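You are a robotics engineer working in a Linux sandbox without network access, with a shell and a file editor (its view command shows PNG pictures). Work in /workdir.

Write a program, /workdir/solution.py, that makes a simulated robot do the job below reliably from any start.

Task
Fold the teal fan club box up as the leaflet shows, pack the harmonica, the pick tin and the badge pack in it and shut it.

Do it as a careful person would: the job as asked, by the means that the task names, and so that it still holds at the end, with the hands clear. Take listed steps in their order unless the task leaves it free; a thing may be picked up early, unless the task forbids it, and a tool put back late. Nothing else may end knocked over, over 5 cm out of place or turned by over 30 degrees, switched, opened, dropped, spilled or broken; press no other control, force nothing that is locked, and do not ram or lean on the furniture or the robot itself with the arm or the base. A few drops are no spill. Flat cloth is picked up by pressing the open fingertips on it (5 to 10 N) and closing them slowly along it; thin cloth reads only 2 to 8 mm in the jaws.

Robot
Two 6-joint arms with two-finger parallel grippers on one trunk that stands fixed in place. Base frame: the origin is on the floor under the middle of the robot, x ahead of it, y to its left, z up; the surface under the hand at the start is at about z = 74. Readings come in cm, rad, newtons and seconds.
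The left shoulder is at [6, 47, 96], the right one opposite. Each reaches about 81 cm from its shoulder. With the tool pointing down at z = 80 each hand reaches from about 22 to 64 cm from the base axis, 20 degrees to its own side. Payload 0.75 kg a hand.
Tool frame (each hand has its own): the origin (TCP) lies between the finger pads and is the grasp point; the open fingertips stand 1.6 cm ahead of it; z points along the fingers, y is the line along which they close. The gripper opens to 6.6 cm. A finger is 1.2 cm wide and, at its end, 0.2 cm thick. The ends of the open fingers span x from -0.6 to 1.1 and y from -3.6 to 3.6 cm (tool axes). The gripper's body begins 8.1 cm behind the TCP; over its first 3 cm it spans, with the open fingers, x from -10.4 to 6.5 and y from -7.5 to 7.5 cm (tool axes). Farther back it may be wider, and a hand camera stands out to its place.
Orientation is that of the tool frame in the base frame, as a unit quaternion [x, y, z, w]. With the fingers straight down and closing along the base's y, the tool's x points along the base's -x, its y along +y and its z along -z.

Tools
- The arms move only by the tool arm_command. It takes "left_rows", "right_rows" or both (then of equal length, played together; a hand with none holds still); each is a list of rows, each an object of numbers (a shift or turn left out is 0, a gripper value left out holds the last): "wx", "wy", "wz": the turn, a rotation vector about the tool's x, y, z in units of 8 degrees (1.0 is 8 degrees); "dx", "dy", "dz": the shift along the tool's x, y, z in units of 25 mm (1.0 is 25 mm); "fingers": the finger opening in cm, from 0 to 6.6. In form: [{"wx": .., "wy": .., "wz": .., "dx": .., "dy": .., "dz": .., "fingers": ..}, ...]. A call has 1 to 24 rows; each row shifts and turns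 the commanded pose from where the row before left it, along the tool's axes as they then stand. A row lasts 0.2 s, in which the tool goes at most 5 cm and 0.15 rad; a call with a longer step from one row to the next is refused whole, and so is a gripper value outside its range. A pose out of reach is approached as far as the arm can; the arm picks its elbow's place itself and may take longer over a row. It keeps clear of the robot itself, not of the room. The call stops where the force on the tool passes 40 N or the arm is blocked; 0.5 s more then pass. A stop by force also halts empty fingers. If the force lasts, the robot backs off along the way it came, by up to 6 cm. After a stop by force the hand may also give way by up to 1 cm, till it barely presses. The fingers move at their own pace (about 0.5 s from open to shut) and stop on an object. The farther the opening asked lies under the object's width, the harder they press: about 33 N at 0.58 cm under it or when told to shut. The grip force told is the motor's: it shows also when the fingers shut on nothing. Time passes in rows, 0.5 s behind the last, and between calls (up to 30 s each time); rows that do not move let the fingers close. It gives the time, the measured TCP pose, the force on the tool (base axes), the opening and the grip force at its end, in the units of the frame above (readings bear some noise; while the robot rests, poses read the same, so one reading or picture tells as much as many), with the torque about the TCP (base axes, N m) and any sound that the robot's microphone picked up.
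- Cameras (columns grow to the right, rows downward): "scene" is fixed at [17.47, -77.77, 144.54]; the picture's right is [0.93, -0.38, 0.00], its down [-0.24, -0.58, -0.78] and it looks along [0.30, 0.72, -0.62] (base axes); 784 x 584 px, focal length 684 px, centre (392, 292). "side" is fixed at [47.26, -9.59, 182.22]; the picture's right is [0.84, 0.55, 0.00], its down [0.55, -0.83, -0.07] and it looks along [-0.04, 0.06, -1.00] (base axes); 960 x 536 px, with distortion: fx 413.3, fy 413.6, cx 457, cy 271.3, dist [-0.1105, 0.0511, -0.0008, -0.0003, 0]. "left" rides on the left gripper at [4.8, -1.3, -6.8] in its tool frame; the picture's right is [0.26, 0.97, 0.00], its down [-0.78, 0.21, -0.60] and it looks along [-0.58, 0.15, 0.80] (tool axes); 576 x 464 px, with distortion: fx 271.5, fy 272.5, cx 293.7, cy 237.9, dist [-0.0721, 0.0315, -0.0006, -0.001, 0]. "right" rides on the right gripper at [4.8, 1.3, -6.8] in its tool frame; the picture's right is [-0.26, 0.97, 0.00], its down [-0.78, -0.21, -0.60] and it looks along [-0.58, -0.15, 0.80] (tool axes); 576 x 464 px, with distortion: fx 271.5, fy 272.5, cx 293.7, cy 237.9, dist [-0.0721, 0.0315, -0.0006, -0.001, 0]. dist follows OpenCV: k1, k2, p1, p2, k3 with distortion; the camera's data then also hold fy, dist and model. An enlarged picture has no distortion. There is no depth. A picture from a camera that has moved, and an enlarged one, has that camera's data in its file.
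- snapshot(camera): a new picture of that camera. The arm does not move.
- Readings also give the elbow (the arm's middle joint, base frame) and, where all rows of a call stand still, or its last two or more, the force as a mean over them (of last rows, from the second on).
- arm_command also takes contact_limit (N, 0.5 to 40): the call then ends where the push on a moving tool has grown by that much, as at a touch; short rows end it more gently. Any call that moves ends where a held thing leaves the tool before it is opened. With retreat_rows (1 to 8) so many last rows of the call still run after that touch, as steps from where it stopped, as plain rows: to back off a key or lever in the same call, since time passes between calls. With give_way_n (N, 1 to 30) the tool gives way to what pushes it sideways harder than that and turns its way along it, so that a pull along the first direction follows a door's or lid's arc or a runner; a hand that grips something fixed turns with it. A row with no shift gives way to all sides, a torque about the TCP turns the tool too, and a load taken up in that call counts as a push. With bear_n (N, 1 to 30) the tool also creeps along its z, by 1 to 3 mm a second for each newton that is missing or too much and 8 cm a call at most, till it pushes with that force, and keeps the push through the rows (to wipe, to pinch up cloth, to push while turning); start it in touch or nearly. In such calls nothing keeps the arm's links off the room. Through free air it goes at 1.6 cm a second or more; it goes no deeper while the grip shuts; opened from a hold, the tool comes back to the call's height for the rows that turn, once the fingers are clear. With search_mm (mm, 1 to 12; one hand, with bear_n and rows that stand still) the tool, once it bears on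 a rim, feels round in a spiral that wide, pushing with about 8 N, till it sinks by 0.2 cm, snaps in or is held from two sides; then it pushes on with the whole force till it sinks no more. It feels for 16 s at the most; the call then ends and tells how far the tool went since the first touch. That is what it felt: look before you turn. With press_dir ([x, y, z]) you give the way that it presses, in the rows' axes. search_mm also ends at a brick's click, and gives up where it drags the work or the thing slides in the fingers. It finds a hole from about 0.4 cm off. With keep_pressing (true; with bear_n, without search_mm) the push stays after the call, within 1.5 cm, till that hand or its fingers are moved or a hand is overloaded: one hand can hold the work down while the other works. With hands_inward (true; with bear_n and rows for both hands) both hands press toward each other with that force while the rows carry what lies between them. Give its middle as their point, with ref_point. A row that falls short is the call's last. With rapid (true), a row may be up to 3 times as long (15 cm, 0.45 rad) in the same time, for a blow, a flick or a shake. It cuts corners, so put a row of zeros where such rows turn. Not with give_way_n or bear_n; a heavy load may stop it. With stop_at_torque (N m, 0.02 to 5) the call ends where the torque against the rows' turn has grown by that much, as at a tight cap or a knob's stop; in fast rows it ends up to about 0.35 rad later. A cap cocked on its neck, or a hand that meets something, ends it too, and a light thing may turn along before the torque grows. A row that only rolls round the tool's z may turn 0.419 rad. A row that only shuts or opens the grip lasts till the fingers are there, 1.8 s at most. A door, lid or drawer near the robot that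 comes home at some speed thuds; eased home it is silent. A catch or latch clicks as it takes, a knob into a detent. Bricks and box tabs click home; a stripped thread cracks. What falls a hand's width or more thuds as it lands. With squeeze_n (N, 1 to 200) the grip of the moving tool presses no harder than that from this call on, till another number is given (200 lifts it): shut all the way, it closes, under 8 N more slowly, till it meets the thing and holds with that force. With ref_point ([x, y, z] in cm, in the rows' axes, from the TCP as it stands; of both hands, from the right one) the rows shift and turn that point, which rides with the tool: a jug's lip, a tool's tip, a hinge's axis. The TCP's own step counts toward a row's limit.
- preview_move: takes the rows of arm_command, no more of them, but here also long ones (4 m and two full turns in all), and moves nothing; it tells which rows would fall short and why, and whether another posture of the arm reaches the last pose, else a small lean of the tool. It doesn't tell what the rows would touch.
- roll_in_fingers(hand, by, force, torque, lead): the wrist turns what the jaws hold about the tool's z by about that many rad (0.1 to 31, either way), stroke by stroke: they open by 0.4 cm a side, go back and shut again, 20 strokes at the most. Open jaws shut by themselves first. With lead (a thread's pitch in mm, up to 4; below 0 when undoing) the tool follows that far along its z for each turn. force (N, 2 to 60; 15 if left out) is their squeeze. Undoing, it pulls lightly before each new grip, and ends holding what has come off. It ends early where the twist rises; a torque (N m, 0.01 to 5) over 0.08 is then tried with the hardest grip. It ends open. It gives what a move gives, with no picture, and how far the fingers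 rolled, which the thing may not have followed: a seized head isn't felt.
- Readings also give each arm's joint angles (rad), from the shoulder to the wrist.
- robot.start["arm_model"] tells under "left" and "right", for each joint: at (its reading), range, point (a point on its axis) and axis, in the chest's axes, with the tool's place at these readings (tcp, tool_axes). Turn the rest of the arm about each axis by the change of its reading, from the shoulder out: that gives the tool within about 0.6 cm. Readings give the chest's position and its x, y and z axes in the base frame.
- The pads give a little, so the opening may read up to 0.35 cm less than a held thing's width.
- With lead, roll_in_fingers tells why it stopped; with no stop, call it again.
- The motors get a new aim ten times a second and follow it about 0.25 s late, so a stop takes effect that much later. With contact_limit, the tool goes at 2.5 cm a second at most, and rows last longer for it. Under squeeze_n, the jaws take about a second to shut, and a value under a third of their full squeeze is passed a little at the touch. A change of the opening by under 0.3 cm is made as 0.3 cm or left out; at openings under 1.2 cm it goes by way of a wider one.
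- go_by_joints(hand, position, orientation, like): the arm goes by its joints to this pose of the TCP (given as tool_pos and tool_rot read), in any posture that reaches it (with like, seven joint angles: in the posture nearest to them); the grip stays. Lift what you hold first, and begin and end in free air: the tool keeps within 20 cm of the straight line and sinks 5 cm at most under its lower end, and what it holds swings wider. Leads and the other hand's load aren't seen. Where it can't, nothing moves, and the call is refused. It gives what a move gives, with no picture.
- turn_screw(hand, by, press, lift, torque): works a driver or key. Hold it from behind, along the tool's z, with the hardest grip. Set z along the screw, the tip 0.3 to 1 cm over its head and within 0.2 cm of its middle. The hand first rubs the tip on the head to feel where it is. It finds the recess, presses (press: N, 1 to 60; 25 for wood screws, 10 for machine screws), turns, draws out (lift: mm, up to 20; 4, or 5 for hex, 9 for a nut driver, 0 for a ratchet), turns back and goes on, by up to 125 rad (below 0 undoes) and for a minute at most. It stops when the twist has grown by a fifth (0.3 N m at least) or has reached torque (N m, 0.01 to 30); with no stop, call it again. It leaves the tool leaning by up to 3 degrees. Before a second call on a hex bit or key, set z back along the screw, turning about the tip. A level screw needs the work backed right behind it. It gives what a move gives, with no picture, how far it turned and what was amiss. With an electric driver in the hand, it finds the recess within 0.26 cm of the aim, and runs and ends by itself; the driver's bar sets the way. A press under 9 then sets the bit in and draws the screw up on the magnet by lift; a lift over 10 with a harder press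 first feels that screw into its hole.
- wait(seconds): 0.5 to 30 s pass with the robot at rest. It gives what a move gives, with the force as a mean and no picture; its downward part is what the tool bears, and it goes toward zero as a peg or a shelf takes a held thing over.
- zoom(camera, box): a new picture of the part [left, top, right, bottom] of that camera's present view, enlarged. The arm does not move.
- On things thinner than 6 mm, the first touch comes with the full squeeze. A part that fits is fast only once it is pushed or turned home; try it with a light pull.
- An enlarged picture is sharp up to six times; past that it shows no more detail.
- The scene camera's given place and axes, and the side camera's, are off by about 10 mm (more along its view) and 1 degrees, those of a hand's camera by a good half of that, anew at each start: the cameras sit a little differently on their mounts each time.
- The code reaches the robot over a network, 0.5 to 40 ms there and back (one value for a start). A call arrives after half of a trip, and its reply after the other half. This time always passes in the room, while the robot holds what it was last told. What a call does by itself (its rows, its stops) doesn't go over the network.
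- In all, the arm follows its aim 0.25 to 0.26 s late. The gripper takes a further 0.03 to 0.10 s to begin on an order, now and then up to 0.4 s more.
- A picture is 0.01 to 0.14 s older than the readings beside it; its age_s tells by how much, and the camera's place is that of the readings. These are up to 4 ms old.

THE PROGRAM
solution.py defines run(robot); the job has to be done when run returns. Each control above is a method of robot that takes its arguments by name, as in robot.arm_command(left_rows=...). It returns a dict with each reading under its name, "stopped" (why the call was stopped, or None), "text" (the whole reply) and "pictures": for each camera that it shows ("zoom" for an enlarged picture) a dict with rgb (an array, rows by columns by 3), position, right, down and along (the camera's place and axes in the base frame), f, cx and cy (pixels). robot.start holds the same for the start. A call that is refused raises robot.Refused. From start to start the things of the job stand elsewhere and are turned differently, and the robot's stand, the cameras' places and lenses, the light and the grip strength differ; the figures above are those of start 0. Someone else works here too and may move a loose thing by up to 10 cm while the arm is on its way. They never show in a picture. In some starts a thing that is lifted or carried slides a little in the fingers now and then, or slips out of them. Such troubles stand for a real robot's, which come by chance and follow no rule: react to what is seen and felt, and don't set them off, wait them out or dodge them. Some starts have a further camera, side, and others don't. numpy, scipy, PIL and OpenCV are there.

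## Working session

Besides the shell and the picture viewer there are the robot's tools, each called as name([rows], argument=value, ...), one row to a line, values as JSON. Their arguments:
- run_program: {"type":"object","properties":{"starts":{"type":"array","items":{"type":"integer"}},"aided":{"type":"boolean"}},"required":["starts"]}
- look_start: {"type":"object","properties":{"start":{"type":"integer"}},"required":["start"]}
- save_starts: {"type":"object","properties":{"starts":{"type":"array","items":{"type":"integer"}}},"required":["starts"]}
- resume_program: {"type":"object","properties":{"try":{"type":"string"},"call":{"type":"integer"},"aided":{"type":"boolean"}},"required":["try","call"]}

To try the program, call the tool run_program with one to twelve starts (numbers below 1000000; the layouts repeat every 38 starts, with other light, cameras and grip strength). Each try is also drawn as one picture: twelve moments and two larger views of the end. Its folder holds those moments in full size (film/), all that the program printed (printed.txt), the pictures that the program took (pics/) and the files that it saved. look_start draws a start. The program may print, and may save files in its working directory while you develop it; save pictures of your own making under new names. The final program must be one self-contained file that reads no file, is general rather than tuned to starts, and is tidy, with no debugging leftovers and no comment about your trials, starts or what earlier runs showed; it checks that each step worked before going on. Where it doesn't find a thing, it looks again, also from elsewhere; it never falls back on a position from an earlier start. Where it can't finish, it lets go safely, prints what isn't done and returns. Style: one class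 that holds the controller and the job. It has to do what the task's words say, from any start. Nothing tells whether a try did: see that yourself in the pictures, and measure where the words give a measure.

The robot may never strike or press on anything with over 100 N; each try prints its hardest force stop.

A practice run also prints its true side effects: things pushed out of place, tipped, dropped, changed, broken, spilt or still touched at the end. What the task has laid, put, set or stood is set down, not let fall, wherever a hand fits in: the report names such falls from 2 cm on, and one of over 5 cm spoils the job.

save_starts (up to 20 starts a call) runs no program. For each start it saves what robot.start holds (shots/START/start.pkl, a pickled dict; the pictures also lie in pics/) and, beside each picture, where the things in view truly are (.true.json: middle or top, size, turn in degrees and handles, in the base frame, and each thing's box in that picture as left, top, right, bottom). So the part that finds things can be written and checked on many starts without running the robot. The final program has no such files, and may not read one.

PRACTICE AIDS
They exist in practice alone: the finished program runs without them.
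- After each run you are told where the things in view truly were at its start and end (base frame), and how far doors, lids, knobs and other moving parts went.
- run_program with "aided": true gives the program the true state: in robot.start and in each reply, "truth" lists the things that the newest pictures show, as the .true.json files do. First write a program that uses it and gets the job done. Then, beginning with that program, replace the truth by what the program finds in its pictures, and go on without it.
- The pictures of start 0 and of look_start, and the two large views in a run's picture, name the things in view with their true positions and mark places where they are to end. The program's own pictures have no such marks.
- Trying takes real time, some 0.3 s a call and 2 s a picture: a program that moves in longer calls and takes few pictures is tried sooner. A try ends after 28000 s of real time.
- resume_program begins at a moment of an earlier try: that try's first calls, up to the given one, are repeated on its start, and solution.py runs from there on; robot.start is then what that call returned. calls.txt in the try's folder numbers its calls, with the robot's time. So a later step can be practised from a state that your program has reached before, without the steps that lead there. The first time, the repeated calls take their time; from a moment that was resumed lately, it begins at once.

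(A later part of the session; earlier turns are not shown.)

```bash
cd /workdir && sed -n 1,470p src/c_job.py
```

```text
    # ------------------------------------------------------------ looking

    def look(self, camera):
        """Correct the estimate by a new picture, also where the box has been shifted a little."""
        picture = self.snap(camera)
        for shift in (0, 1.2, 2.5):
            self.loosen_box(shift, 2.5 * shift)
            if self.track(picture):
                return picture
        raise Hitch("the box is not as expected")

    def tip(self, hand, side=0):
        """Box-frame place of the fingertip on that side of the tool, or of the point between both."""
        return carry(inverse(self.box()) @ self.tool(hand), (0.25, side * self.width(hand) / 2, TIP))

    def clear_height(self, start, end):
        """The height at which a TCP passes over the card from one place to another."""
        own = self.frames()[EDGE_PANEL]
        card = np.einsum("nij,nj->ni", own[:, :3, :3], EDGE_PLACE) + own[:, :3, 3]
        gaps = np.linalg.norm(card[:, None, :2] - np.linspace(start, end, 12)[:, :2], axis=2).min(1)
        return np.max(card[gaps < 7, 2] + 2.2, initial=TABLE + 9) + TIP

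    def hop(self, hand, pose, fingers=None):
        """Go to a pose by way of a height that is clear of the box."""
        way = [self.tool(hand), pose.copy()]
        height = self.clear_height(way[0][:3, 3], pose[:3, 3])
        if np.linalg.norm(way[0][:2, 3] - pose[:2, 3]) < 1 and abs(rotvec(way[0][:3, :3] @ pose[:3, :3].T)).max() < 0.1:
            way = []
        else:
            self.learnt[hand] = np.zeros((2, 6))
        for point in way:
            point[2, 3] = max(point[2, 3], height)
        self.move(hand, way + [pose], fingers=fingers, rest=1)

    def park(self, hand):
        sign = 1 if hand == "left" else -1
        home, high = frame(attitude((0, 0), -20 * sign), (30, 32 * sign, 100)), self.tool(hand)
        if np.linalg.norm(high[:3, 3] - home[:3, 3]) > 3:
            high[2, 3] = max(high[2, 3], TABLE + 16, self.clear_height(high[:3, 3], home[:3, 3]))
            self.move(hand, [high, home])
            self.synchronise(hand)

    def inspect(self, hand, spot, spin, lean=(0, 0), height=11):
        self.hop(hand, self.place((*spot, height), lean, spin), OPEN)
        return self.look(hand)

    def measure(self, hand, names, views):
        """Look from one view (spot, spin, lean) after another till these folds have been seen."""
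        for view in views:
            self.inspect(hand, *view)
            if max(map(self.doubt, names)) < 4:
                return True
        return False

    def study(self, hand, views):
        """Learn an arm's errors by seeing the box from several postures."""
        x, y = self.state[:2]
        for ahead, aside, z, lean, spin in views:
            pose = frame(attitude(lean, spin), (np.clip(x + ahead, 30, 42), y + aside, z))
            if self.reaches(hand, pose):
                self.move(hand, [pose], fingers=OPEN, rest=2)
                self.look(hand)
        self.sight_fingers(self.snap(hand))

    def find_blank(self):
        pictures = [self.label(name, self.robot.start["pictures"][name]) for name in self.fixed_cameras + list(HANDS)]
        self.locate_box(pictures, np.arange(-84, 85, 3))
        for picture in pictures:
            self.track(picture)
        for hand in HANDS:
            self.synchronise(hand)

    def study_right(self):
        self.park("left")
        self.study("right", [(-6, -6, 88, (0, 0), 0), (-6, 4, 86, (15, 15), -60), (-4, -12, 84, (25, -10), 40),
                             (-8, -2, 84, (-10, 20), 110), (-4, -14, 88, (0, 0), 170), (-8, 6, 83, (0, 30), 60)])

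    def study_left(self):
        self.bring(40, -21)
        self.park("right")
        self.study("left", [(-8, 22, 90, (5, -10), -50), (-4, 20, 87, (25, -20), 20), (-8, 18, 86, (0, -35), -100),
                            (-8, 20, 88, (15, -15), -170), (-8, 16, 85, (30, -25), -50)])
        self.park("left")

    # ------------------------------------------------------------ holding and moving the box

    def bear_on(self, hand, pose, press):
        """Come down onto the card with the tool at pose, and bear on it."""
        self.move(hand, [frame(origin=0.6 * Z) @ pose], pace=1.5, rest=1)
        self.settle(hand, 0.15)
        self.pin(hand, pose, press)

    def hold_down(self, hand, spot, lean, spin):
        """Pin the box to the table with the shut fingers, as hard as the force limit safely allows."""
        if not self.holding[hand]:
            self.hop(hand, self.place((*spot, 6), lean, spin), 0)
            self.look(hand)
            self.bear_on(hand, self.place((*spot, 0.25), lean, spin), 10)
            pose, press = self.holding[hand]
            self.pin(hand, pose, press + np.clip(27 - self.load(hand), -5, 12))

    def lift_off(self, hand, height=8):
        pose = self.tool(hand)
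        self.move(hand, [frame(origin=0.6 * Z) @ pose], pace=0.5)
        self.move(hand, [frame(origin=height * Z) @ pose])

    def draw_back(self, hand, length=8):
        self.move(hand, [self.tool(hand) @ frame(origin=-length * Z)], 1.5)

    def slide(self, goal):
        """Press the open right fingertips on the floor and slide the blank near a place."""
        for attempt in range(6):
            away = (carry(self.box(), (0, -4, 0)) - self.arms["right"]["points"][0])[:2] @ self.box()[:2, :2]
            lean = unit(away) * np.clip(2 * (np.linalg.norm(away) - 47), 0, 28)
            self.inspect("right", (0, -4), 90, lean, 7)
            start, way = self.state[BOX].copy(), goal - self.state[:2]
            self.note("slide")
            if np.linalg.norm(way) < 2 + attempt / 2:
                return
            hold = self.place((0, -4, 0.15), lean, 90)
            self.bear_on("right", hold, 8)
            landed = self.tool("right")[:2, 3]
            shares = np.linspace(0, 1, 9)[1:, None] ** (1, 0.6 if way[1] < 0 else 1.6)
            self.move("right", [frame(origin=(*share * way, 0)) @ hold for share in shares], 1.0,
                      press=8, push=6 * unit(way) @ self.box()[:2, :2], rest=1, may_stop=True)
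            self.state[:2] = start[:2] + self.tool("right")[:2, 3] - landed
            self.note("slid")
            self.loosen_box(1.2, 5)
            self.lift_off("right", 4)
        raise Hitch("the blank could not be slid into reach")

    def panel(self, name, angles):
        """A panel's frame within the box frame, with some fold angles changed."""
        state = self.state.copy()
        for crease, angle in angles.items():
            state[3 + CREASES.index(crease)] = angle
        return inverse(self.box()) @ self.frames(state)[NAMES.index(name)]

    def on_panel(self, name, angles, point, spin):
        """The pose in which the jaws lie along a panel, the fingertips at a point of the flat blank."""
        upright = rot(PANELS[name][2], -90) @ attitude((0, 0), spin)
        return self.box() @ self.panel(name, angles) @ frame(upright, (*point, 0)) @ frame(origin=(-0.25, 0, -TIP))

    def on_side(self, name, angle=87):
        return self.on_panel(name, {name: angle}, (SIGN[name] * 10.5, -0.5), 90)

    def pinch_side(self, name, squeeze):
        """From just above a standing side, take it between the right jaws.  Gives the pose in the box frame."""
        hold = self.on_side(name)
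        self.move("right", [hold], 1.5, rest=1)
        self.settle("right")
        self.grip("right", 0, 6, squeeze_n=squeeze)
        return inverse(self.box()) @ hold

    def view_side(self, name):
        self.hop("right", frame(origin=6 * Z) @ self.on_side(name), OPEN)
        self.look("right")

    def steer(self, goal, name):
        """Pinch a standing side with the right hand and bring the box to a place."""
        for attempt in range(6):
            self.view_side(name)
            start = self.state[BOX].copy()
            if (abs(goal - start) < np.multiply((0.8, 0.8, 2.5), 1 + attempt / 3)).all():
                return
            hold = self.pinch_side(name, 25)
            shares = np.linspace(0, 1, 9)[1:, None] ** (1, 0.6 if goal[1] < start[1] else 1.6, 1)
            self.move("right", [self.box(start + share * (goal - start)) @ hold for share in shares], 1.0, rest=2)
            self.settle("right", 0.2)
            self.note("steered")
            self.state[BOX] = goal
            self.loosen_box(0.8, 3)
            self.grip("right", 4)
            self.lift_off("right", 5)
        raise Hitch("the box could not be brought into reach")

    def bring(self, x, y):
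        """Bring the box to a place where the hands can work on it; once a side stands, square to the robot."""
        if (abs((x, y, 0) - self.state[BOX]) < (1.3, 1.3, 4)).all():
            return
        for hand in HANDS:
            if self.holding[hand]:
                self.lift_off(hand, 9)
        self.park("left")
        standing = [name for name in SIDES if self.fold(name) > 55]
        if standing:
            self.steer(np.array([x, y, 0]), standing[0])
        else:
            self.slide(np.array([x, y]))

    # ------------------------------------------------------------ folding with one hand

    def astride(self, spot, out, spin, roll, width):
        """The pose with the inner fingertip on a spot; a positive roll lifts the finger that lies towards out."""
        inner = -np.sign(polar(spin + 90) @ out)
        part = (0.25, inner * (width / 2 + 0.25 * (roll > 0)), TIP)
        return self.place((*(spot - 0.25 * (roll > 0) * out), self.ground - 0.004 * max(roll, 0)), roll * out, spin, part)

    def land_astride(self, spot, out, spin, tilt, opening, aside=0):
        """Set one right fingertip on the card and the other beyond the panel that is to be folded."""
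        def above(height):
            return frame(origin=height * Z) @ self.astride(spot + aside * out, out, spin, tilt, opening)

        self.ground = 0.15
        self.hop("right", above(4 + 2 * aside), opening)
        self.look("right")
        if aside:
            self.move("right", [above(2.5)], 1.5)
        self.bear_on("right", self.astride(spot, out, spin, tilt, opening), 10)
        self.ground = np.clip(self.tip("right", -np.sign(polar(spin + 90) @ out))[2], -0.4, 0.5)

    def bear_astride(self, spot, out, spin, roll, width, pace, fingers=None, **options):
        """Move astride while the inner fingertip pins the card, and keep the push well under the force limit."""
        arrived = self.move("right", [self.astride(spot, out, spin, roll, width)], pace, fingers, 1,
                            press=10, push=-4 * out, firm=True, may_stop=True, **options)
        self.ground += np.clip((self.load("right") - 21) / 45, -0.15, 0.25) if arrived else 0.2

    def pinch_and_roll(self, out, spin, span, angle, most, limit):
        """Shut the jaws on a panel's edge, roll about the inner fingertip and let go.  Gives the angle reached."""
        inner = -np.sign(polar(spin + 90) @ out)
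        opening, squeeze = (span - 0.5) * (angle < 4), 6 if angle < 25 else 12
        self.grip("right", opening, 7, squeeze_n=squeeze)
        self.note("closed")
        spot, width = self.tip("right", inner)[:2], self.width("right")
        if self.squeeze("right") < 2 or width < 0.12:
            return None
        angle = 82 if width < 1 else max(angle + 6, np.degrees(np.arccos(min(1, width / span))))
        roll = np.clip(limit - angle, 5, most)
        self.bear_astride(spot, out, spin, 0, width, 0.8)
        self.grip("right", opening, 2, squeeze_n=squeeze + 3)
        self.bear_astride(spot, out, spin, roll, width, 0.8)
        self.note("rolled")
        if self.squeeze("right") < 2 or self.width("right") < 0.12:
            angle = None
        spot, width = self.tip("right", inner)[:2] + 0.25 * out, self.width("right")
        wide = min(OPEN, max(width + 1, span * polar(springback((angle or 0) + roll))[0] + 1.5))
        self.move("right", [self.astride(spot, out, spin, roll / 2, width)], 1.2, press=8, may_stop=True)
        self.move("right", [self.astride(spot, out, spin, max(0, roll / 2 - 4), wide), self.astride(spot, out, spin, 0, wide)],
                  1.2, wide, press=8, may_stop=True)
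        return angle and angle + roll

    def let_go_and_see(self, name, angle, spread, crease, out, spin):
        self.loosen_box(1.2, 3)
        self.expect(name, angle, spread)
        self.lift_off("right")
        self.synchronise("right")
        self.measure("right", [name], [(crease - 4 * out, spin), (crease - 7 * out, spin, 15 * out), (crease, spin, -10 * out)])
        self.note("seen " + name)
        self.est()

    def ratchet(self, name, crease, out, spin, span, goal, inset, station):
        """With the right hand alone, work a panel up off the table till it rests at about goal degrees or more."""
        for tilt in (-2.2, -2.8, -1.7, -2.2, -3.4, -2.2, -1.2, -2.8, -2.2, -4):
            if self.doubt(name) < 4 and self.fold(name) > goal - 4:
                return
            if np.linalg.norm(self.state[:2] - station) > 4:
                self.bring(*station)
            angle = self.fold(name)
            self.land_astride(crease - inset * out, out, spin, tilt * (angle < 4), min(OPEN, span + inset + 0.5))
            for most in (24, 48, 48, 48, 48)[int(angle >= 4):]:
                reached = self.pinch_and_roll(out, spin, span, angle, most, goal / 0.6 + 30)
                angle = springback(reached) if reached else angle
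                if not reached or angle >= goal:
                    break
            self.grip("right", OPEN)
            self.let_go_and_see(name, angle, 14, crease, out, spin)
        raise Hitch(f"the {name} panel could not be raised")

    def crimp(self, name, crease, out, span, least):
        """With one fingertip pinning the card, bend a standing panel right over with the other, and hold it there."""
        spot, aside = crease - 0.88 * span * out, 0.25 * span
        self.land_astride(spot, out, 90, 0, OPEN, aside)
        for roll in (12, 30):
            self.bear_astride(spot, out, 90, roll, OPEN, 1.0)
        self.note("leant")
        for opening in np.linspace(5.9, least, 8):
            self.bear_astride(spot, out, 90, 30, opening, 0.3, opening, squeeze_n=12)
            self.note("crimp", "right", opening < least + 0.1)
            if self.squeeze("right") > 5 and opening < 0.75 * span:
                break
        self.dwell()
        self.ground += 0.3
        for opening in (4.5, OPEN):
            self.move("right", [self.astride(spot, out, 90, 12 * (OPEN - opening), opening)], 0.8, opening, may_stop=True)
        self.let_go_and_see(name, 78, 7, crease, out, 90)

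    def stand_up(self, name, crease, span, station):
        """Fold a side or a wing till it stays nearly upright."""
        out = np.sign(crease) * (1, 0)
        for tries, good in enumerate((82, 82, 79, 77, 75)):
            if self.doubt(name) < 4 and self.fold(name) > good:
                return
            self.bring(*station)
            self.ratchet(name, crease, out, 90, span, 56, 1.1, station)
            self.crimp(name, crease, out, span, (0.47 if name in SIDES else 0.43) * span - 0.25 * min(tries, 2))
        raise Hitch(f"the {name} panel does not stay upright")

    def raise_side(self, name):
        x = 40 if name == "near" else 36 + 0.12 * max(0, -self.state[2])
        self.stand_up(name, np.array([8.15 * SIGN[name], 0]), 5.0, (x, -21.5))

    def raise_wing(self, side):
        self.stand_up(side + " wing", np.array([7.82 * SIGN[side], -21.5]), 4.05, (40.5, -11))

    def crease_inner_wall(self):
        self.bring(40, -21)
        self.ratchet("inner", np.array([0.5, 14.32]), Y[:2], 0, 4.78, 31, 0.3, (40, -21))

    def crease_flap(self):
        self.bring(40.5, -11)
        self.ratchet("flap", np.array([0, -29.8]), -Y[:2], 0, 4.15, 55, 1.1, (40.5, -11))

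    def straighten(self, name):
        """Pinch a side and bring it back upright."""
        self.view_side(name)
        self.pinch_side(name, 15)
        self.move("right", [self.on_side(name, 99)], 0.8, rest=2)
        self.grip("right", 3)
        self.lift_off("right", 7)
        self.note("straight")
        self.loosen_box(0.4, 1.5)
        self.expect(name, 81, 4)

    # ------------------------------------------------------------ folding with both hands

    def touching(self, panel, point, depth, lean, spin, finger=0, opening=0):
        """The pose in which the last depth cm of a finger (0: both, shut) touch a panel's outer face, the tip over point."""
        normal = attitude(lean, spin).T @ panel[:3, 2]
        corners = np.array([(a * (0.5 + 0.37 * t), b, -t) for t in (0, depth) for a in (-1, 1)
                            for b in (np.multiply((0.1 * t, 0.2 + 0.44 * t), finger) if finger else
                                      np.multiply((-1, 1), 0.2 + 0.44 * t))])
        return self.place(carry(panel, (*point, -HALF - (corners @ normal).max())), lean, spin,
                          (0.25, finger * opening / 2, TIP))

    def fold_ear(self, side, end):
        """Push an ear round with one fingertip, low down so that its side stays upright."""
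        name, sign, way, opening = f"{side} {end} ear", SIGN[side], SIGN[end], 3.4
        if end == "back":
            hand, tries, rest = "right", (141, 146, 150), 60
            views = [((sign * 5, -5), -90, (0, 12)), ((sign * 2, -3), -90, (10 * sign, 12))]
        else:
            hand, tries, rest = "left", (143, 147, 151), 52
            views = [((sign * 5, 13), 20, (15, -28)), ((sign * 3, 15), 90, (15, -28))]

        def at(angle):
            stretch = np.interp(angle, (35, 85), (0, 1)) * (name == "far front ear")
            return self.touching(self.panel(name, {name: angle}), (sign * (9.0 + stretch), way * 12.7), 2.5,
                                 (15 * stretch, -34 * way), -90 * way + sign * way * np.clip(angle - 100, 0, 33), sign * way, opening)

        for last in tries:
            first = self.fold(name)
            aside = 1.8 * self.box()[:3, :3] @ (polar(first) * (sign, way) @ [X, Y])
            self.hop(hand, frame(origin=8 * Z + aside) @ at(first), opening)
            self.look(hand)
            self.move(hand, [frame(origin=5 * Z + aside) @ at(first)], 1.5, rest=1)
            self.settle(hand, 0.2)
            self.move(hand, [frame(origin=aside) @ at(first)], 1.5, rest=1)
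            self.move(hand, [at(angle) for angle in np.linspace(first, last, 13)], 1.0, rest=1)
            self.dwell()
            self.note("pushed", hand)
            self.move(hand, [at(angle) for angle in np.linspace(last, 45, 5)[1:]], 1.5)
            self.lift_off(hand, 7)
            self.loosen_box(0.3, 1.5)
            self.expect(name, 55, 20)
            self.expect(side, self.fold(side), 3)
            seen = self.measure(hand, [name], views)
            self.note("ear", hand)
            self.est()
            if seen and self.fold(name) > rest:
                return
        raise Hitch(f"the {name} does not stay folded in")

    def fold_ears(self, end):
        """One hand pins the box while the other folds both ears at one end."""
        if end == "back":
            self.bring(39, -20)
            self.hop("right", self.place((0, -10, 14), (0, 10), -90))
            self.hold_down("left", (0, 11.2), (12, -30), 0)
        else:
            self.bring(35.5, -20)
            self.hold_down("right", (0, -4), (0, 20), -90)
        for side in SIDES:
            if self.doubt(f"{side} {end} ear") > 4 or self.fold(f"{side} {end} ear") < 70:
                self.fold_ear(side, end)
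        self.lift_off("left" if end == "back" else "right", 9)
        self.park("left")

    def jaw(self, v, w, lean, opening, side):
        """The left hand's pose, jaws across the front wall, with the inner (side -1) or outer fingertip at v, w."""
        return self.place((0, v, w), (0, -lean), 0, (0.25, side * opening / 2, TIP))

    def raise_front(self):
        """Take the inner wall by its faces and lift the front wall with it, then push that upright from behind."""
        def on_arc(front):
            return (8.66, 0) + 5.66 * polar(front) + 2.8 * polar(54)

        self.bring(35.5, -20)
        self.hold_down("right", (0, -3), (0, 25), -90)
        self.hop("left", self.jaw(*on_arc(0) + 8 * polar(54), 36, 0, 0), OPEN)
        self.look("left")
        self.move("left", [self.jaw(*on_arc(0), 36, 0, 0)], 1.2, 5.4, 1)
        self.grip("left", 0, 6, squeeze_n=14)
        self.note("pinched", "left")
        self.move("left", [self.jaw(*on_arc(front), 36, 0, 0) for front in range(10, 61, 10)], 0.8, rest=1)
        self.note("lifted", "left")
        arc = [self.jaw(*(8.66, 0) + 4.0 * polar(angle), 36, OPEN, 1) for angle in range(15, 106, 10)]
        self.grip("left", 3, 1)
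        self.move("left", [self.jaw(v, w, 36, OPEN, 1) for v, w in ((17.5, 4), (17, 1.4), (14.5, 0.8))], 1.2, OPEN)
        self.move("left", arc, 1.0, rest=1)
        self.note("up", "left")
        self.move("left", arc[:1:-1] + [self.jaw(*(8.66, 0) + 16 * polar(42), 36, OPEN, 1)], 1.5)
        self.lift_off("right", 4)
        self.expect("front", 45, 12)
        self.expect("inner", 32, 10)
        self.expect("top", 2, 2)
        for side in SIDES:
            self.expect(side, self.fold(side) - 4, 6)
            self.expect(side + " front ear", 82, 4)
        seen = self.measure("left", ["front", "inner"], [((-3, 19), 0, (15, -25)), ((3, 19), 90, (10, -25))])
        self.note("raised", "left")
        self.est()
        if not seen or self.fold("front") < 30:
            raise Hitch("the front wall does not stay up")

    def roll_inner_wall(self):
        """Roll the inner wall over the ears with one left fingertip, while the other stays behind the front wall."""
        def spot(top, inner):
            return carry(self.panel("inner", {"front": 90, "top": top, "inner": inner}), (0, 18.1, -HALF))[1:]

        def jaw(tip, lean, opening):
            return self.place((-3.6, *tip), (0, -lean), 0, (0.25, -opening / 2, TIP))

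        self.hold_down("right", (2, -5), (0, 25), -90)
        self.hop("left", jaw((17, 11), 42, 4.2), 4.2)
        self.look("left")
        self.est()
        self.move("left", [jaw((15.5, 7), 42, 4.2)], 1.0, rest=1)
        self.settle("left", 0.15)
        self.move("left", [jaw(tip, 42, 4.2) for tip in ((9, 6.7), (7.6, 6.5), (6.3, 5.9))], 0.6, rest=1)
        self.note("over", "left")
        for angles in ((8, 88), (11, 100), (11, 116), (22, 120), (35, 120), (47, 121), (56, 121)):
            tip = spot(*angles)
            span = (9.2, 1.4) - tip
            lean, opening = np.clip(np.degrees(np.arctan2(-span[1], span[0])), 0, 42), min(5.3, np.linalg.norm(span))
            self.move("left", [jaw(tip, lean, opening)], 0.6, opening, 2, 3, squeeze_n=200, may_stop=True)
            self.note(f"roll {angles}", "left", angles in ((8, 88), (11, 100), (35, 120)))
        self.move("left", [jaw((7.75, 1.5), 0, 1.2)], 0.6, 1.2, 2, may_stop=True)
        self.expect_front(52, 122, 2)
        self.loosen_box(0.2, 0.6)

    def expect_front(self, top, inner, spread):
        for name, angle in (("front", 89.5), ("top", top), ("inner", inner), ("near", 88.5), ("far", 88.5),
                            ("near front ear", 89.6), ("far front ear", 89.6)):
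            self.expect(name, angle, spread)

    def press_ridge(self, u, v, lean, presses):
        """Bear down on the top of the front wall with the shut right fingers."""
        def at(w):
            return self.place((u, v, w), lean, -90)

        self.move("right", [at(7)], 1.5, 0, 1)
        self.move("right", [at(6.2)], 1.5, rest=1)
        self.settle("right")
        for press in presses:
            self.move("right", [at(5.05)], 0.5, rest=2, press=press, may_stop=True)
            self.note(f"press {press}")
            if self.tip("right")[2] < 4.6:
                break
```

```bash
cd /workdir && sed -n 470,820p src/c_job.py; cat dev/e24.py; cat dev/full.py; cat dev/ed.py; cat dev/build.py
```

```text
    def lock_front(self):
        """Roll the inner wall in, hold it against the ears, and press its tabs into their slots."""
        self.bring(35, -10)
        for side in SIDES:
            self.straighten(side)
        self.checkpoint("straight")
        self.roll_inner_wall()
        self.checkpoint("rolled")
        self.clicks = 0
        pinch = self.tool("left")
        for v, squeeze in ((8.4, 8), (8.4, 12), (8.15, 6), (8.6, 10), (8.3, 20), (8.0, 10)):
            self.move("right", [self.place((6, 0, 8), (-28, 30), -90)], fingers=OPEN, rest=1)
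            self.look("right")
            self.grip("left", 0, 4, squeeze_n=squeeze)
            self.pin("left", pinch, 7)
            self.press_ridge(5.8, v, (-28, 30), (3, 12, 19))
            self.draw_back("right", 2)
            if self.clicks:
                break
        self.move("right", [self.place((6, 0, 8), (-28, 30), -90)], 1.5)
        self.park("right")
        self.grip("left", 5)
        self.draw_back("left")
        self.park("left")
        self.note("locked")
        if not self.clicks:
            raise Hitch("the tabs did not click into their slots")
        self.expect_front(80, 99.5, 0.5)
        self.loosen_box(0.6, 1.5)

    def seat_front(self):
        self.inspect("right", (0, 4), -90, (0, 12), 10)
        self.press_ridge(0, 8.05, (0, 12), (3, 14, 22))
        self.dwell()
        self.lift_off("right")
        self.note("seated")
        self.expect_front(92, 87.5, 0.5)
        self.loosen_box(0.4, 1)

    def raise_back(self):
        """Take the flap by its faces and swing the lid and the back wall up with it."""
        def at(back):
            flap = np.interp(back, (0, 50, 88), (first, 66, 30))
            return self.on_panel("flap", {"back": back, "lid": back / 11, "flap": flap}, (-2, -31.8), 0)

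        self.bring(35, -10)
        self.park("right")
        self.hold_down("left", (0, 0), (5, -20), 0)
        first = self.fold("flap")
        self.hop("right", at(0) @ frame(origin=-5 * Z), 4.5)
        self.look("right")
        first = self.fold("flap")
        self.move("right", [at(0)], 1.5, rest=1)
        self.settle("right")
        self.grip("right", 0, 6, squeeze_n=14)
        self.move("right", [at(back) for back in np.linspace(0, 88, 13)[1:]], 1.2, rest=1)
        self.dwell()
        self.note("lifted")
        self.move("right", [at(back) for back in np.linspace(88, 50, 5)[1:]], 1.5, rest=1)
        self.grip("right", 5)
        self.draw_back("right", 6)
        self.expect("back", 33, 7)
        self.expect("lid", 15, 7)
        self.expect("flap", first - 3, 3)
        for side in SIDES:
            self.expect(side + " back ear", self.fold(side + " back ear"), 3)
        self.lift_off("left", 10)
        self.park("right")
        seen = self.measure("left", ["back", "lid"], [((0, 2), 90, (0, -25), 12), ((-4, 2), 60, (10, -30), 14)])
        self.note("back", "left")
        self.est()
        if not seen or self.fold("back") + self.fold("lid") < 25:
            raise Hitch("the lid does not stay up")

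    def shut(self):
        """Swing the lid over with the right hand, tuck the flap in with the left, and press the lid home."""
        def on_lid(back, lid, reach=9.0):
            lean = np.interp(back + lid, (50, 110, 160), (30, 20, 15))
            return self.touching(self.panel("lid", {"back": back, "lid": lid}), (0, -13.66 - reach), 1.8, (0, lean), -90)

        def tip(v, w):
            return self.place((0, v, w), (0, -42), 0)

        self.hop("left", tip(11, 10), OPEN)
        self.look("left")
        self.move("left", [tip(8.3, 8)], 1.5, 0)
        self.bear_on("left", tip(8.3, 5.3), 10)
        self.note("ridge", "left")
        back, lid = self.fold("back"), self.fold("lid")
        self.hop("right", frame(origin=-2.5 * self.box()[:3, 1]) @ on_lid(back, lid, 14.3), OPEN)
        for pose in ((back, lid, 14.3), (max(back, 50), max(lid, 20), 14.3), (65, max(lid, 25), 14.3),
                     (80, max(lid, 28), 14), (88, max(lid, 31), 11), (90, max(lid, 40))):
            self.move("right", [on_lid(*pose)], 1.2, rest=1)
        self.note("lid 40")
        self.move("left", [tip(8.6, 6), tip(10.5, 5.6), tip(9.2, 3)], 1.0)
        self.move("right", [on_lid(90, lid) for lid in (47, 54, 62, 70)], 0.6, rest=1)
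        self.note("lid 70")
        self.move("left", [tip(12, 4), tip(12, 7.5), tip(9, 7.5), tip(6.8, 7.2)], 0.8, rest=1)
        self.note("tucked", "left")
        self.move("right", [on_lid(90, 75), on_lid(90, 80)], 0.4, rest=1)
        self.note("lid 80")
        self.move("left", [tip(12, 7)], 1.0)
        self.move("right", [on_lid(90, 90)], 0.5, rest=1, press=6)
        self.dwell()
        self.lift_off("right", 8)
        self.lift_off("left", 6)
        self.note("shut")
        self.park("left")
        for name, angle, spread in (("back", 90, 2), ("lid", 89, 2), ("flap", 90, 0.5), ("near wing", 90, 0.5), ("far wing", 90, 0.5)):
            self.expect(name, angle, spread)
        self.loosen_box(1, 2)
        self.inspect("right", (0, -2), -90, (0, 10), 14)
        self.est()
        if self.fold("lid") < 84:
            raise Hitch("the lid does not stay shut")

    # ------------------------------------------------------------ the gifts

    def spot_gift(self, name, picture, near=None):
        """Fit a gift to a picture of the left camera, anywhere on the table or within 3 cm of a place."""
        pose, wood = self.camera(picture), self.wood[picture["camera"]]
        if near is None:
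            evidence = np.maximum(0, gift_evidence(name, from_above(picture, pose, TABLE + 2.2), wood))
            yaws, top = np.arange(0, 180, 10), gift_corners(name, np.zeros(4))[None, :4]
            scores = np.array([silhouette_score(evidence, top, Z, yaw) for yaw in yaws])
            best, row, column = np.unravel_index(scores.argmax(), scores.shape)
            near = *MAP_XY[row, column], TABLE + BOARD / 2, yaws[best]
        evidence = gift_evidence(name, picture["smooth"], wood)

        def shown(place):
            return covered(evidence, project(picture, pose, gift_corners(name, place)))

        place = np.array(near, float)
        sight = place[:3] - pose[:3, 3]
        steps = np.array([(1, 0, 0, 0), (0, 1, 0, 0), (*sight / sight[2], 0), (0, 0, 0, 12)])
        for size in (1, 1, 1, 0.5, 0.5, 0.25, 0.25, 0.25, 0.12, 0.12, 0.06):
            for step in steps * size:
                choices = [choice for choice in (place, place + step, place - step) if -0.3 < choice[2] - TABLE < BOARD + 0.3]
                place = max(choices, key=lambda choice: shown(choice).sum())
        corners = gift_corners(name, place)
        own, around = shown(place), covered(evidence, project(picture, pose, 1.5 * corners - 0.5 * corners.mean(0)))
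        whole = in_view(picture, project(picture, pose, corners)).sum() >= 6
        if whole and (own > 0).mean() > 0.5 and (around > 0).sum() < 1.3 * (own > 0).sum():
            return place
        return None

    def find_gift(self, name):
        """Look for a gift from above, from one place after another."""
        last = [self.gifts[name][:2] - (6, 0)] if name in self.gifts else []
        for x, y in last + [(36, 22), (42, 12), (42, 34), (30, 8), (30, 36), (32, -2), (50, 22)]:
            for spin in (0, -60):
                pose = frame(attitude((-12, -10 * (y < 5)), spin), (np.clip(x, 30, 48), np.clip(y, -2, 42), 98))
                if self.reaches("left", pose):
                    self.hop("left", pose, OPEN)
                    place = self.spot_gift(name, self.snap("left"))
                    if place is not None:
                        return place
        raise Hitch(f"the {name} was not found")

    def gift_grasp(self, name, place, tilt):
        """The left hand's pose on a gift that rests at place on one of its long edges, tilted by tilt."""
        rise = GIFTS[name][0][1] / 2 * abs(polar(tilt)[1])
        return (frame(rot(Z, place[3]) @ rot(X, tilt), place[:3] + rise * Z) @ frame(rot(Y, 16) @ DOWN, 0.55 * Z)
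                @ frame(origin=(-0.25, 0, -TIP)))

    def choose_grasp(self, name, place):
        """The way round (added to its yaw) and the least tilt with which the left hand reaches a gift."""
        def stretch(turned):
            wrist = carry(self.gift_grasp(name, place + (0, 0, 0, turned), 0), (0, 0, -20))
            return abs(np.linalg.norm(wrist - self.arms["left"]["points"][1]) - 40)

        for tilt in (0, 8, -8, 16, -16, 24, -24, 32, -32):
            for turned in sorted((0, 180), key=stretch):
                grasp = self.gift_grasp(name, place + (0, 0, 0, turned), tilt)
                if all(self.reaches("left", frame(origin=height * Z) @ grasp) for height in (0, 8)):
                    return turned, tilt
        raise Hitch(f"the {name} is out of reach")

    def holds(self, name):
        return self.squeeze("left") > 3 and abs(self.width("left") - GIFTS[name][0][1]) < 0.7

    def hover(self, name):
        """Come to rest with the open left fingers just over a gift, following it if it is moved meanwhile."""
        heights = []
        for _ in range(10):
            if not heights:
                place = self.gifts[name] = self.find_gift(name)
                turned, tilt = self.choose_grasp(name, place)
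                place, heights = place + (0, 0, 0, turned), [8, 4.5, 2.7]
            place[2] = TABLE + BOARD
            self.hop("left", frame(origin=heights[0] * Z) @ self.gift_grasp(name, place, tilt), OPEN)
            if len(heights) == 1:
                self.settle("left", 0.15)
            aimed, place = place, self.spot_gift(name, self.snap("left"), place)
            self.note(f"{name} at {place}", "left")
            if place is None:
                heights = []
            elif len(heights) > 1:
                heights.pop(0)
            elif np.linalg.norm((place - aimed)[:2]) < 0.5:
                return place, tilt
        raise Hitch(f"the {name} does not lie still")

    def fetch(self, name):
        """Feel for what a gift lies on, take it across its width with the left hand and lift it over the walls."""
        def at(underside):
            return self.gift_grasp(name, np.array([*place[:2], underside, place[3]]), tilt)

        place, tilt = self.hover(name)
        self.move("left", [at(TABLE + BOARD + 2)], 0.8, min(OPEN, GIFTS[name][0][1] + 1.3), 2)
        for underside in TABLE + np.array([1.7, 0.7, 0, -0.6, -1.1]):
            self.move("left", [at(underside)], 0.6, rest=1)
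            if self.lag("left")[2] < -0.45:
                break
        underside -= self.lag("left")[2] - 0.45
        self.note(f"felt {underside:.2f}", "left")
        if underside > TABLE + BOARD + 0.7:
            raise Hitch(f"the fingers did not get down beside the {name}")
        self.move("left", [at(underside)], 0.6, rest=1)
        self.grip("left", 0, 6, squeeze_n=22)
        self.note("gripped", "left")
        if not self.holds(name):
            raise Hitch(f"the {name} was not gripped")
        self.fetched_at = at(underside)
        self.learnt["left"] = np.zeros((2, 6))
        self.move("left", [at(underside + 2)], 0.6)
        self.move("left", [at(TABLE + 7.5)], 1.5)

    def packed(self, name, place):
        u, v, _ = carry(inverse(self.box()), gift_corners(name, place)).T
        return abs(u).max() < 7.4 and -8.2 < v.min() and v.max() < 7

    def view_floor(self):
        return self.inspect("left", (-2, 5), 90, (5, -12), 14)

    def pack(self, name):
        """Carry a gift into its place in the box and see that it lies there."""
        def slot():
            u, v, yaw = GIFTS[name][1]
            return np.array([*carry(self.box(), (u, v, HALF)), self.state[2] + yaw])

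        def above(height):
            return frame(origin=height * Z) @ self.gift_grasp(name, slot(), GIFTS[name][2])

        self.bring(35, -10)
        self.park("right")
        if name not in self.gifts or not self.packed(name, self.gifts[name]):
            self.fetch(name)
            self.move("left", [above(7.2)], 2.0, rest=1)
            self.look("left")
            self.move("left", [above(6.5)], rest=1)
            self.settle("left", 0.15)
            self.note("over", "left")
            if not self.holds(name):
                raise Hitch(f"the {name} slipped out of the fingers")
            self.move("left", [above(-0.15)], 0.8, rest=1, may_stop=True)
            self.note("down", "left")
            self.fetched_at, self.gifts[name] = None, slot()
            self.grip("left", GIFTS[name][0][1] + 0.8, 4)
            self.draw_back("left", 8)
            self.loosen_box(0.3, 1)
        picture = self.view_floor()
        place = self.spot_gift(name, picture, self.gifts.pop(name))
        place = self.spot_gift(name, picture) if place is None else place
        self.note(f"{name} lies at {place}", "left")
        if place is not None:
            self.gifts[name] = place
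        if place is None or not self.packed(name, place):
            raise Hitch(f"the {name} does not lie in the box")

    # ------------------------------------------------------------ the job

    def withdraw(self):
        """Let go safely and take both hands clear."""
        if self.fetched_at is not None and self.squeeze("left") > 3 and self.width("left") > 1.5:
            pose, self.fetched_at = self.fetched_at, None
            self.hop("left", pose)
        self.fetched_at = None
        for hand in HANDS:
            if self.tool(hand)[2, 3] < TABLE + 24:
                self.grip(hand, min(OPEN, max(4.5, self.width(hand) + 1)))
                self.draw_back(hand, 7)
            self.synchronise(hand)
        for hand in HANDS:
            self.park(hand)

    def recover(self, creases):
        """Withdraw, find the box again and measure anew the folds that were being worked on."""
        self.withdraw()
        for name in creases:
            self.expect(name, self.fold(name), 20)
        view = frame(attitude((-10, 0), 0), (np.clip(self.state[0] - 6, 30, 40), np.clip(self.state[1], -30, -8), 103))
        self.move("right", [view], fingers=OPEN, rest=2)
        pictures = [self.snap(name) for name in self.fixed_cameras + ["right"]]
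        self.locate_box(pictures, self.state[2] + np.arange(-45, 46, 3))
        for picture in pictures:
            self.track(picture)
        self.inspect("right", (-3, -2), -90, (0, 12), 16)
        self.note("recovered")
        self.est()

    def plan(self):
        """The steps: what each is called, what does it, its arguments, and the creases that it works on."""
        yield "see the blank", self.study_right, (), []
        for side in ("far", "near"):
            yield f"fold up the {side} side", self.raise_side, (side,), [side]
        yield "see the box with the left hand", self.study_left, (), []
        yield "crease the inner wall", self.crease_inner_wall, (), ["inner"]
        for end in ("back", "front"):
            yield f"fold in the {end} ears", self.fold_ears, (end,), [f"{side} {end} ear" for side in SIDES]
        yield "raise the front wall", self.raise_front, (), ["front", "inner"]
        yield "lock the front wall", self.lock_front, (), ["front", "inner"]
        yield "press the front wall home", self.seat_front, (), []
        yield "fold the flap", self.crease_flap, (), ["flap"]
        for side in ("far", "near"):
            yield f"fold the {side} wing", self.raise_wing, (side,), [side + " wing"]
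        yield "raise the back wall", self.raise_back, (), ["back", "lid"]
        for name in GIFTS:
            yield f"pack the {name}", self.pack, (name,), []
        yield "shut the lid", self.shut, (), ["back", "lid"]

    def attempt(self, title, step, arguments, creases):
        for tries in range(4):
            try:
                if tries:
                    self.recover(creases)
                return step(*arguments)
            except (Hitch, self.robot.Refused) as hitch:
                print(f"{title}: {hitch}")
                self.note("hitch")
        raise Trouble

    def run(self):
        steps = list(self.plan())
        try:
            self.find_blank()
            while steps:
                self.attempt(*steps[0])
                steps.pop(0)
        except (Trouble, self.robot.Refused):
            print("Not done:", "; ".join(step[0] for step in steps))
        try:
            self.withdraw()
        except (Trouble, self.robot.Refused) as trouble:
            print("The hands could not be parked:", trouble)
VERBOSE=(7,8)
def experiment(j):
    def pinch(d): return j.place((-3.4,8.35,2.7),(33,0),0)@frame(origin=d*Z)
    def at(w,v=8.12): return j.place((6.8,v,w),(-19,13),-90)
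    j.steer(np.array([35,-11.5,0]),"far")
    j.roll_inner_wall()
    j.move('left',[pinch(0)],0.6,rest=2,may_stop=True)
    j.grip('left',0,4,squeeze_n=8); j.pin('left',pinch(0),4); j.note('pinched','left')

    j.move("right",[j.place((5,-4,8),(-8,20),-90),j.place((7,3,8),(-19,13),-90)],fingers=OPEN,rest=2)
    j.checkpoint('rolled')
    j.look('right'); j.note('look'); j.est()
    j.grip('right',0); j.move('right',[at(7)],1.5,rest=1); j.move('right',[at(6.2)],1.5,rest=1); j.settle('right'); j.note('above')
    for press in (3,12,20):
        j.move('right',[at(5.1)],0.5,rest=2,press=press,push=(0,-press/5),may_stop=True); j.note(f'press {press}')
    j.holding['right']=at(5.1),20
    if not j.clicks: j.dwell(); j.note('dwelt')
    if not j.clicks: j.move('left',[pinch(1.0)],0.3,rest=2,press=12,may_stop=True); j.note('stroke','left')
    if not j.clicks: j.move('right',[at(5.1)],0.5,rest=2,press=36,push=(0,-5),may_stop=True); j.note(f'shove')
    j.grip('left',3); j.note('open','left')
    j.move('right',[at(5.0)],0.5,rest=2,press=20,push=(0,-4),may_stop=True); j.dwell(); j.note('seated')
    j.draw_back('left',6); j.draw_back('right',8); j.note('free')
VERBOSE=(8,9,14,15,16,17)
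def experiment(j): steps(j)
def sub(path, old, new):
    s=open('/workdir/src/'+path).read()
    assert s.count(old)==1, (s.count(old), old)
    open('/workdir/src/'+path,'w').write(s.replace(old,new))
def method(path, name, new):
    """replace a whole method (or delete it, with new='')"""
    import re
    s=open('/workdir/src/'+path).read()
    m=re.search(r'^    def '+name+r'\(.*?(?=^    def |^    # ----|\Z)', s, re.S|re.M)
    assert m, name
    open('/workdir/src/'+path,'w').write(s[:m.start()]+(new.strip('\n')+'\n\n' if new else '')+s[m.end():])
J='c_job.py';C='b_core.py';G='a_geom.py'
import sys,glob,base64,zlib,pickle,re
# build.py exp.py [RUN_START:step ...]  |  build.py final
src=''.join(open(f).read() for f in sorted(glob.glob('/workdir/src/*.py'))).rstrip()+'\n'
if sys.argv[1]!='final':
    cks=[]
    for a in sys.argv[2:]:
        r,k=a.split(':');r=r.replace('_','_start');d=pickle.load(open(f'/workdir/runs/{r}/ck_{"s"*k.isdigit()}{k}.pkl','rb'))
        d.setdefault('step',int(k)-1 if k.isdigit() else 7);cks.append(d);print(r,'call',d['n0'])
    saved=base64.b64encode(zlib.compress(pickle.dumps(cks))).decode() if cks else None
    src+=open('/workdir/dev/harness.py').read()+f'SAVED={saved!r}\n'+open(sys.argv[1]).read()
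else:
    src=re.sub(r'^ *self\.(note|est|checkpoint)\(.*\n','',src,flags=re.M)+'\n\ndef run(robot):\n    BoxPacker(robot).run()\n'
compile(src,'s','exec');open('/workdir/solution.py','w').write(src)
```

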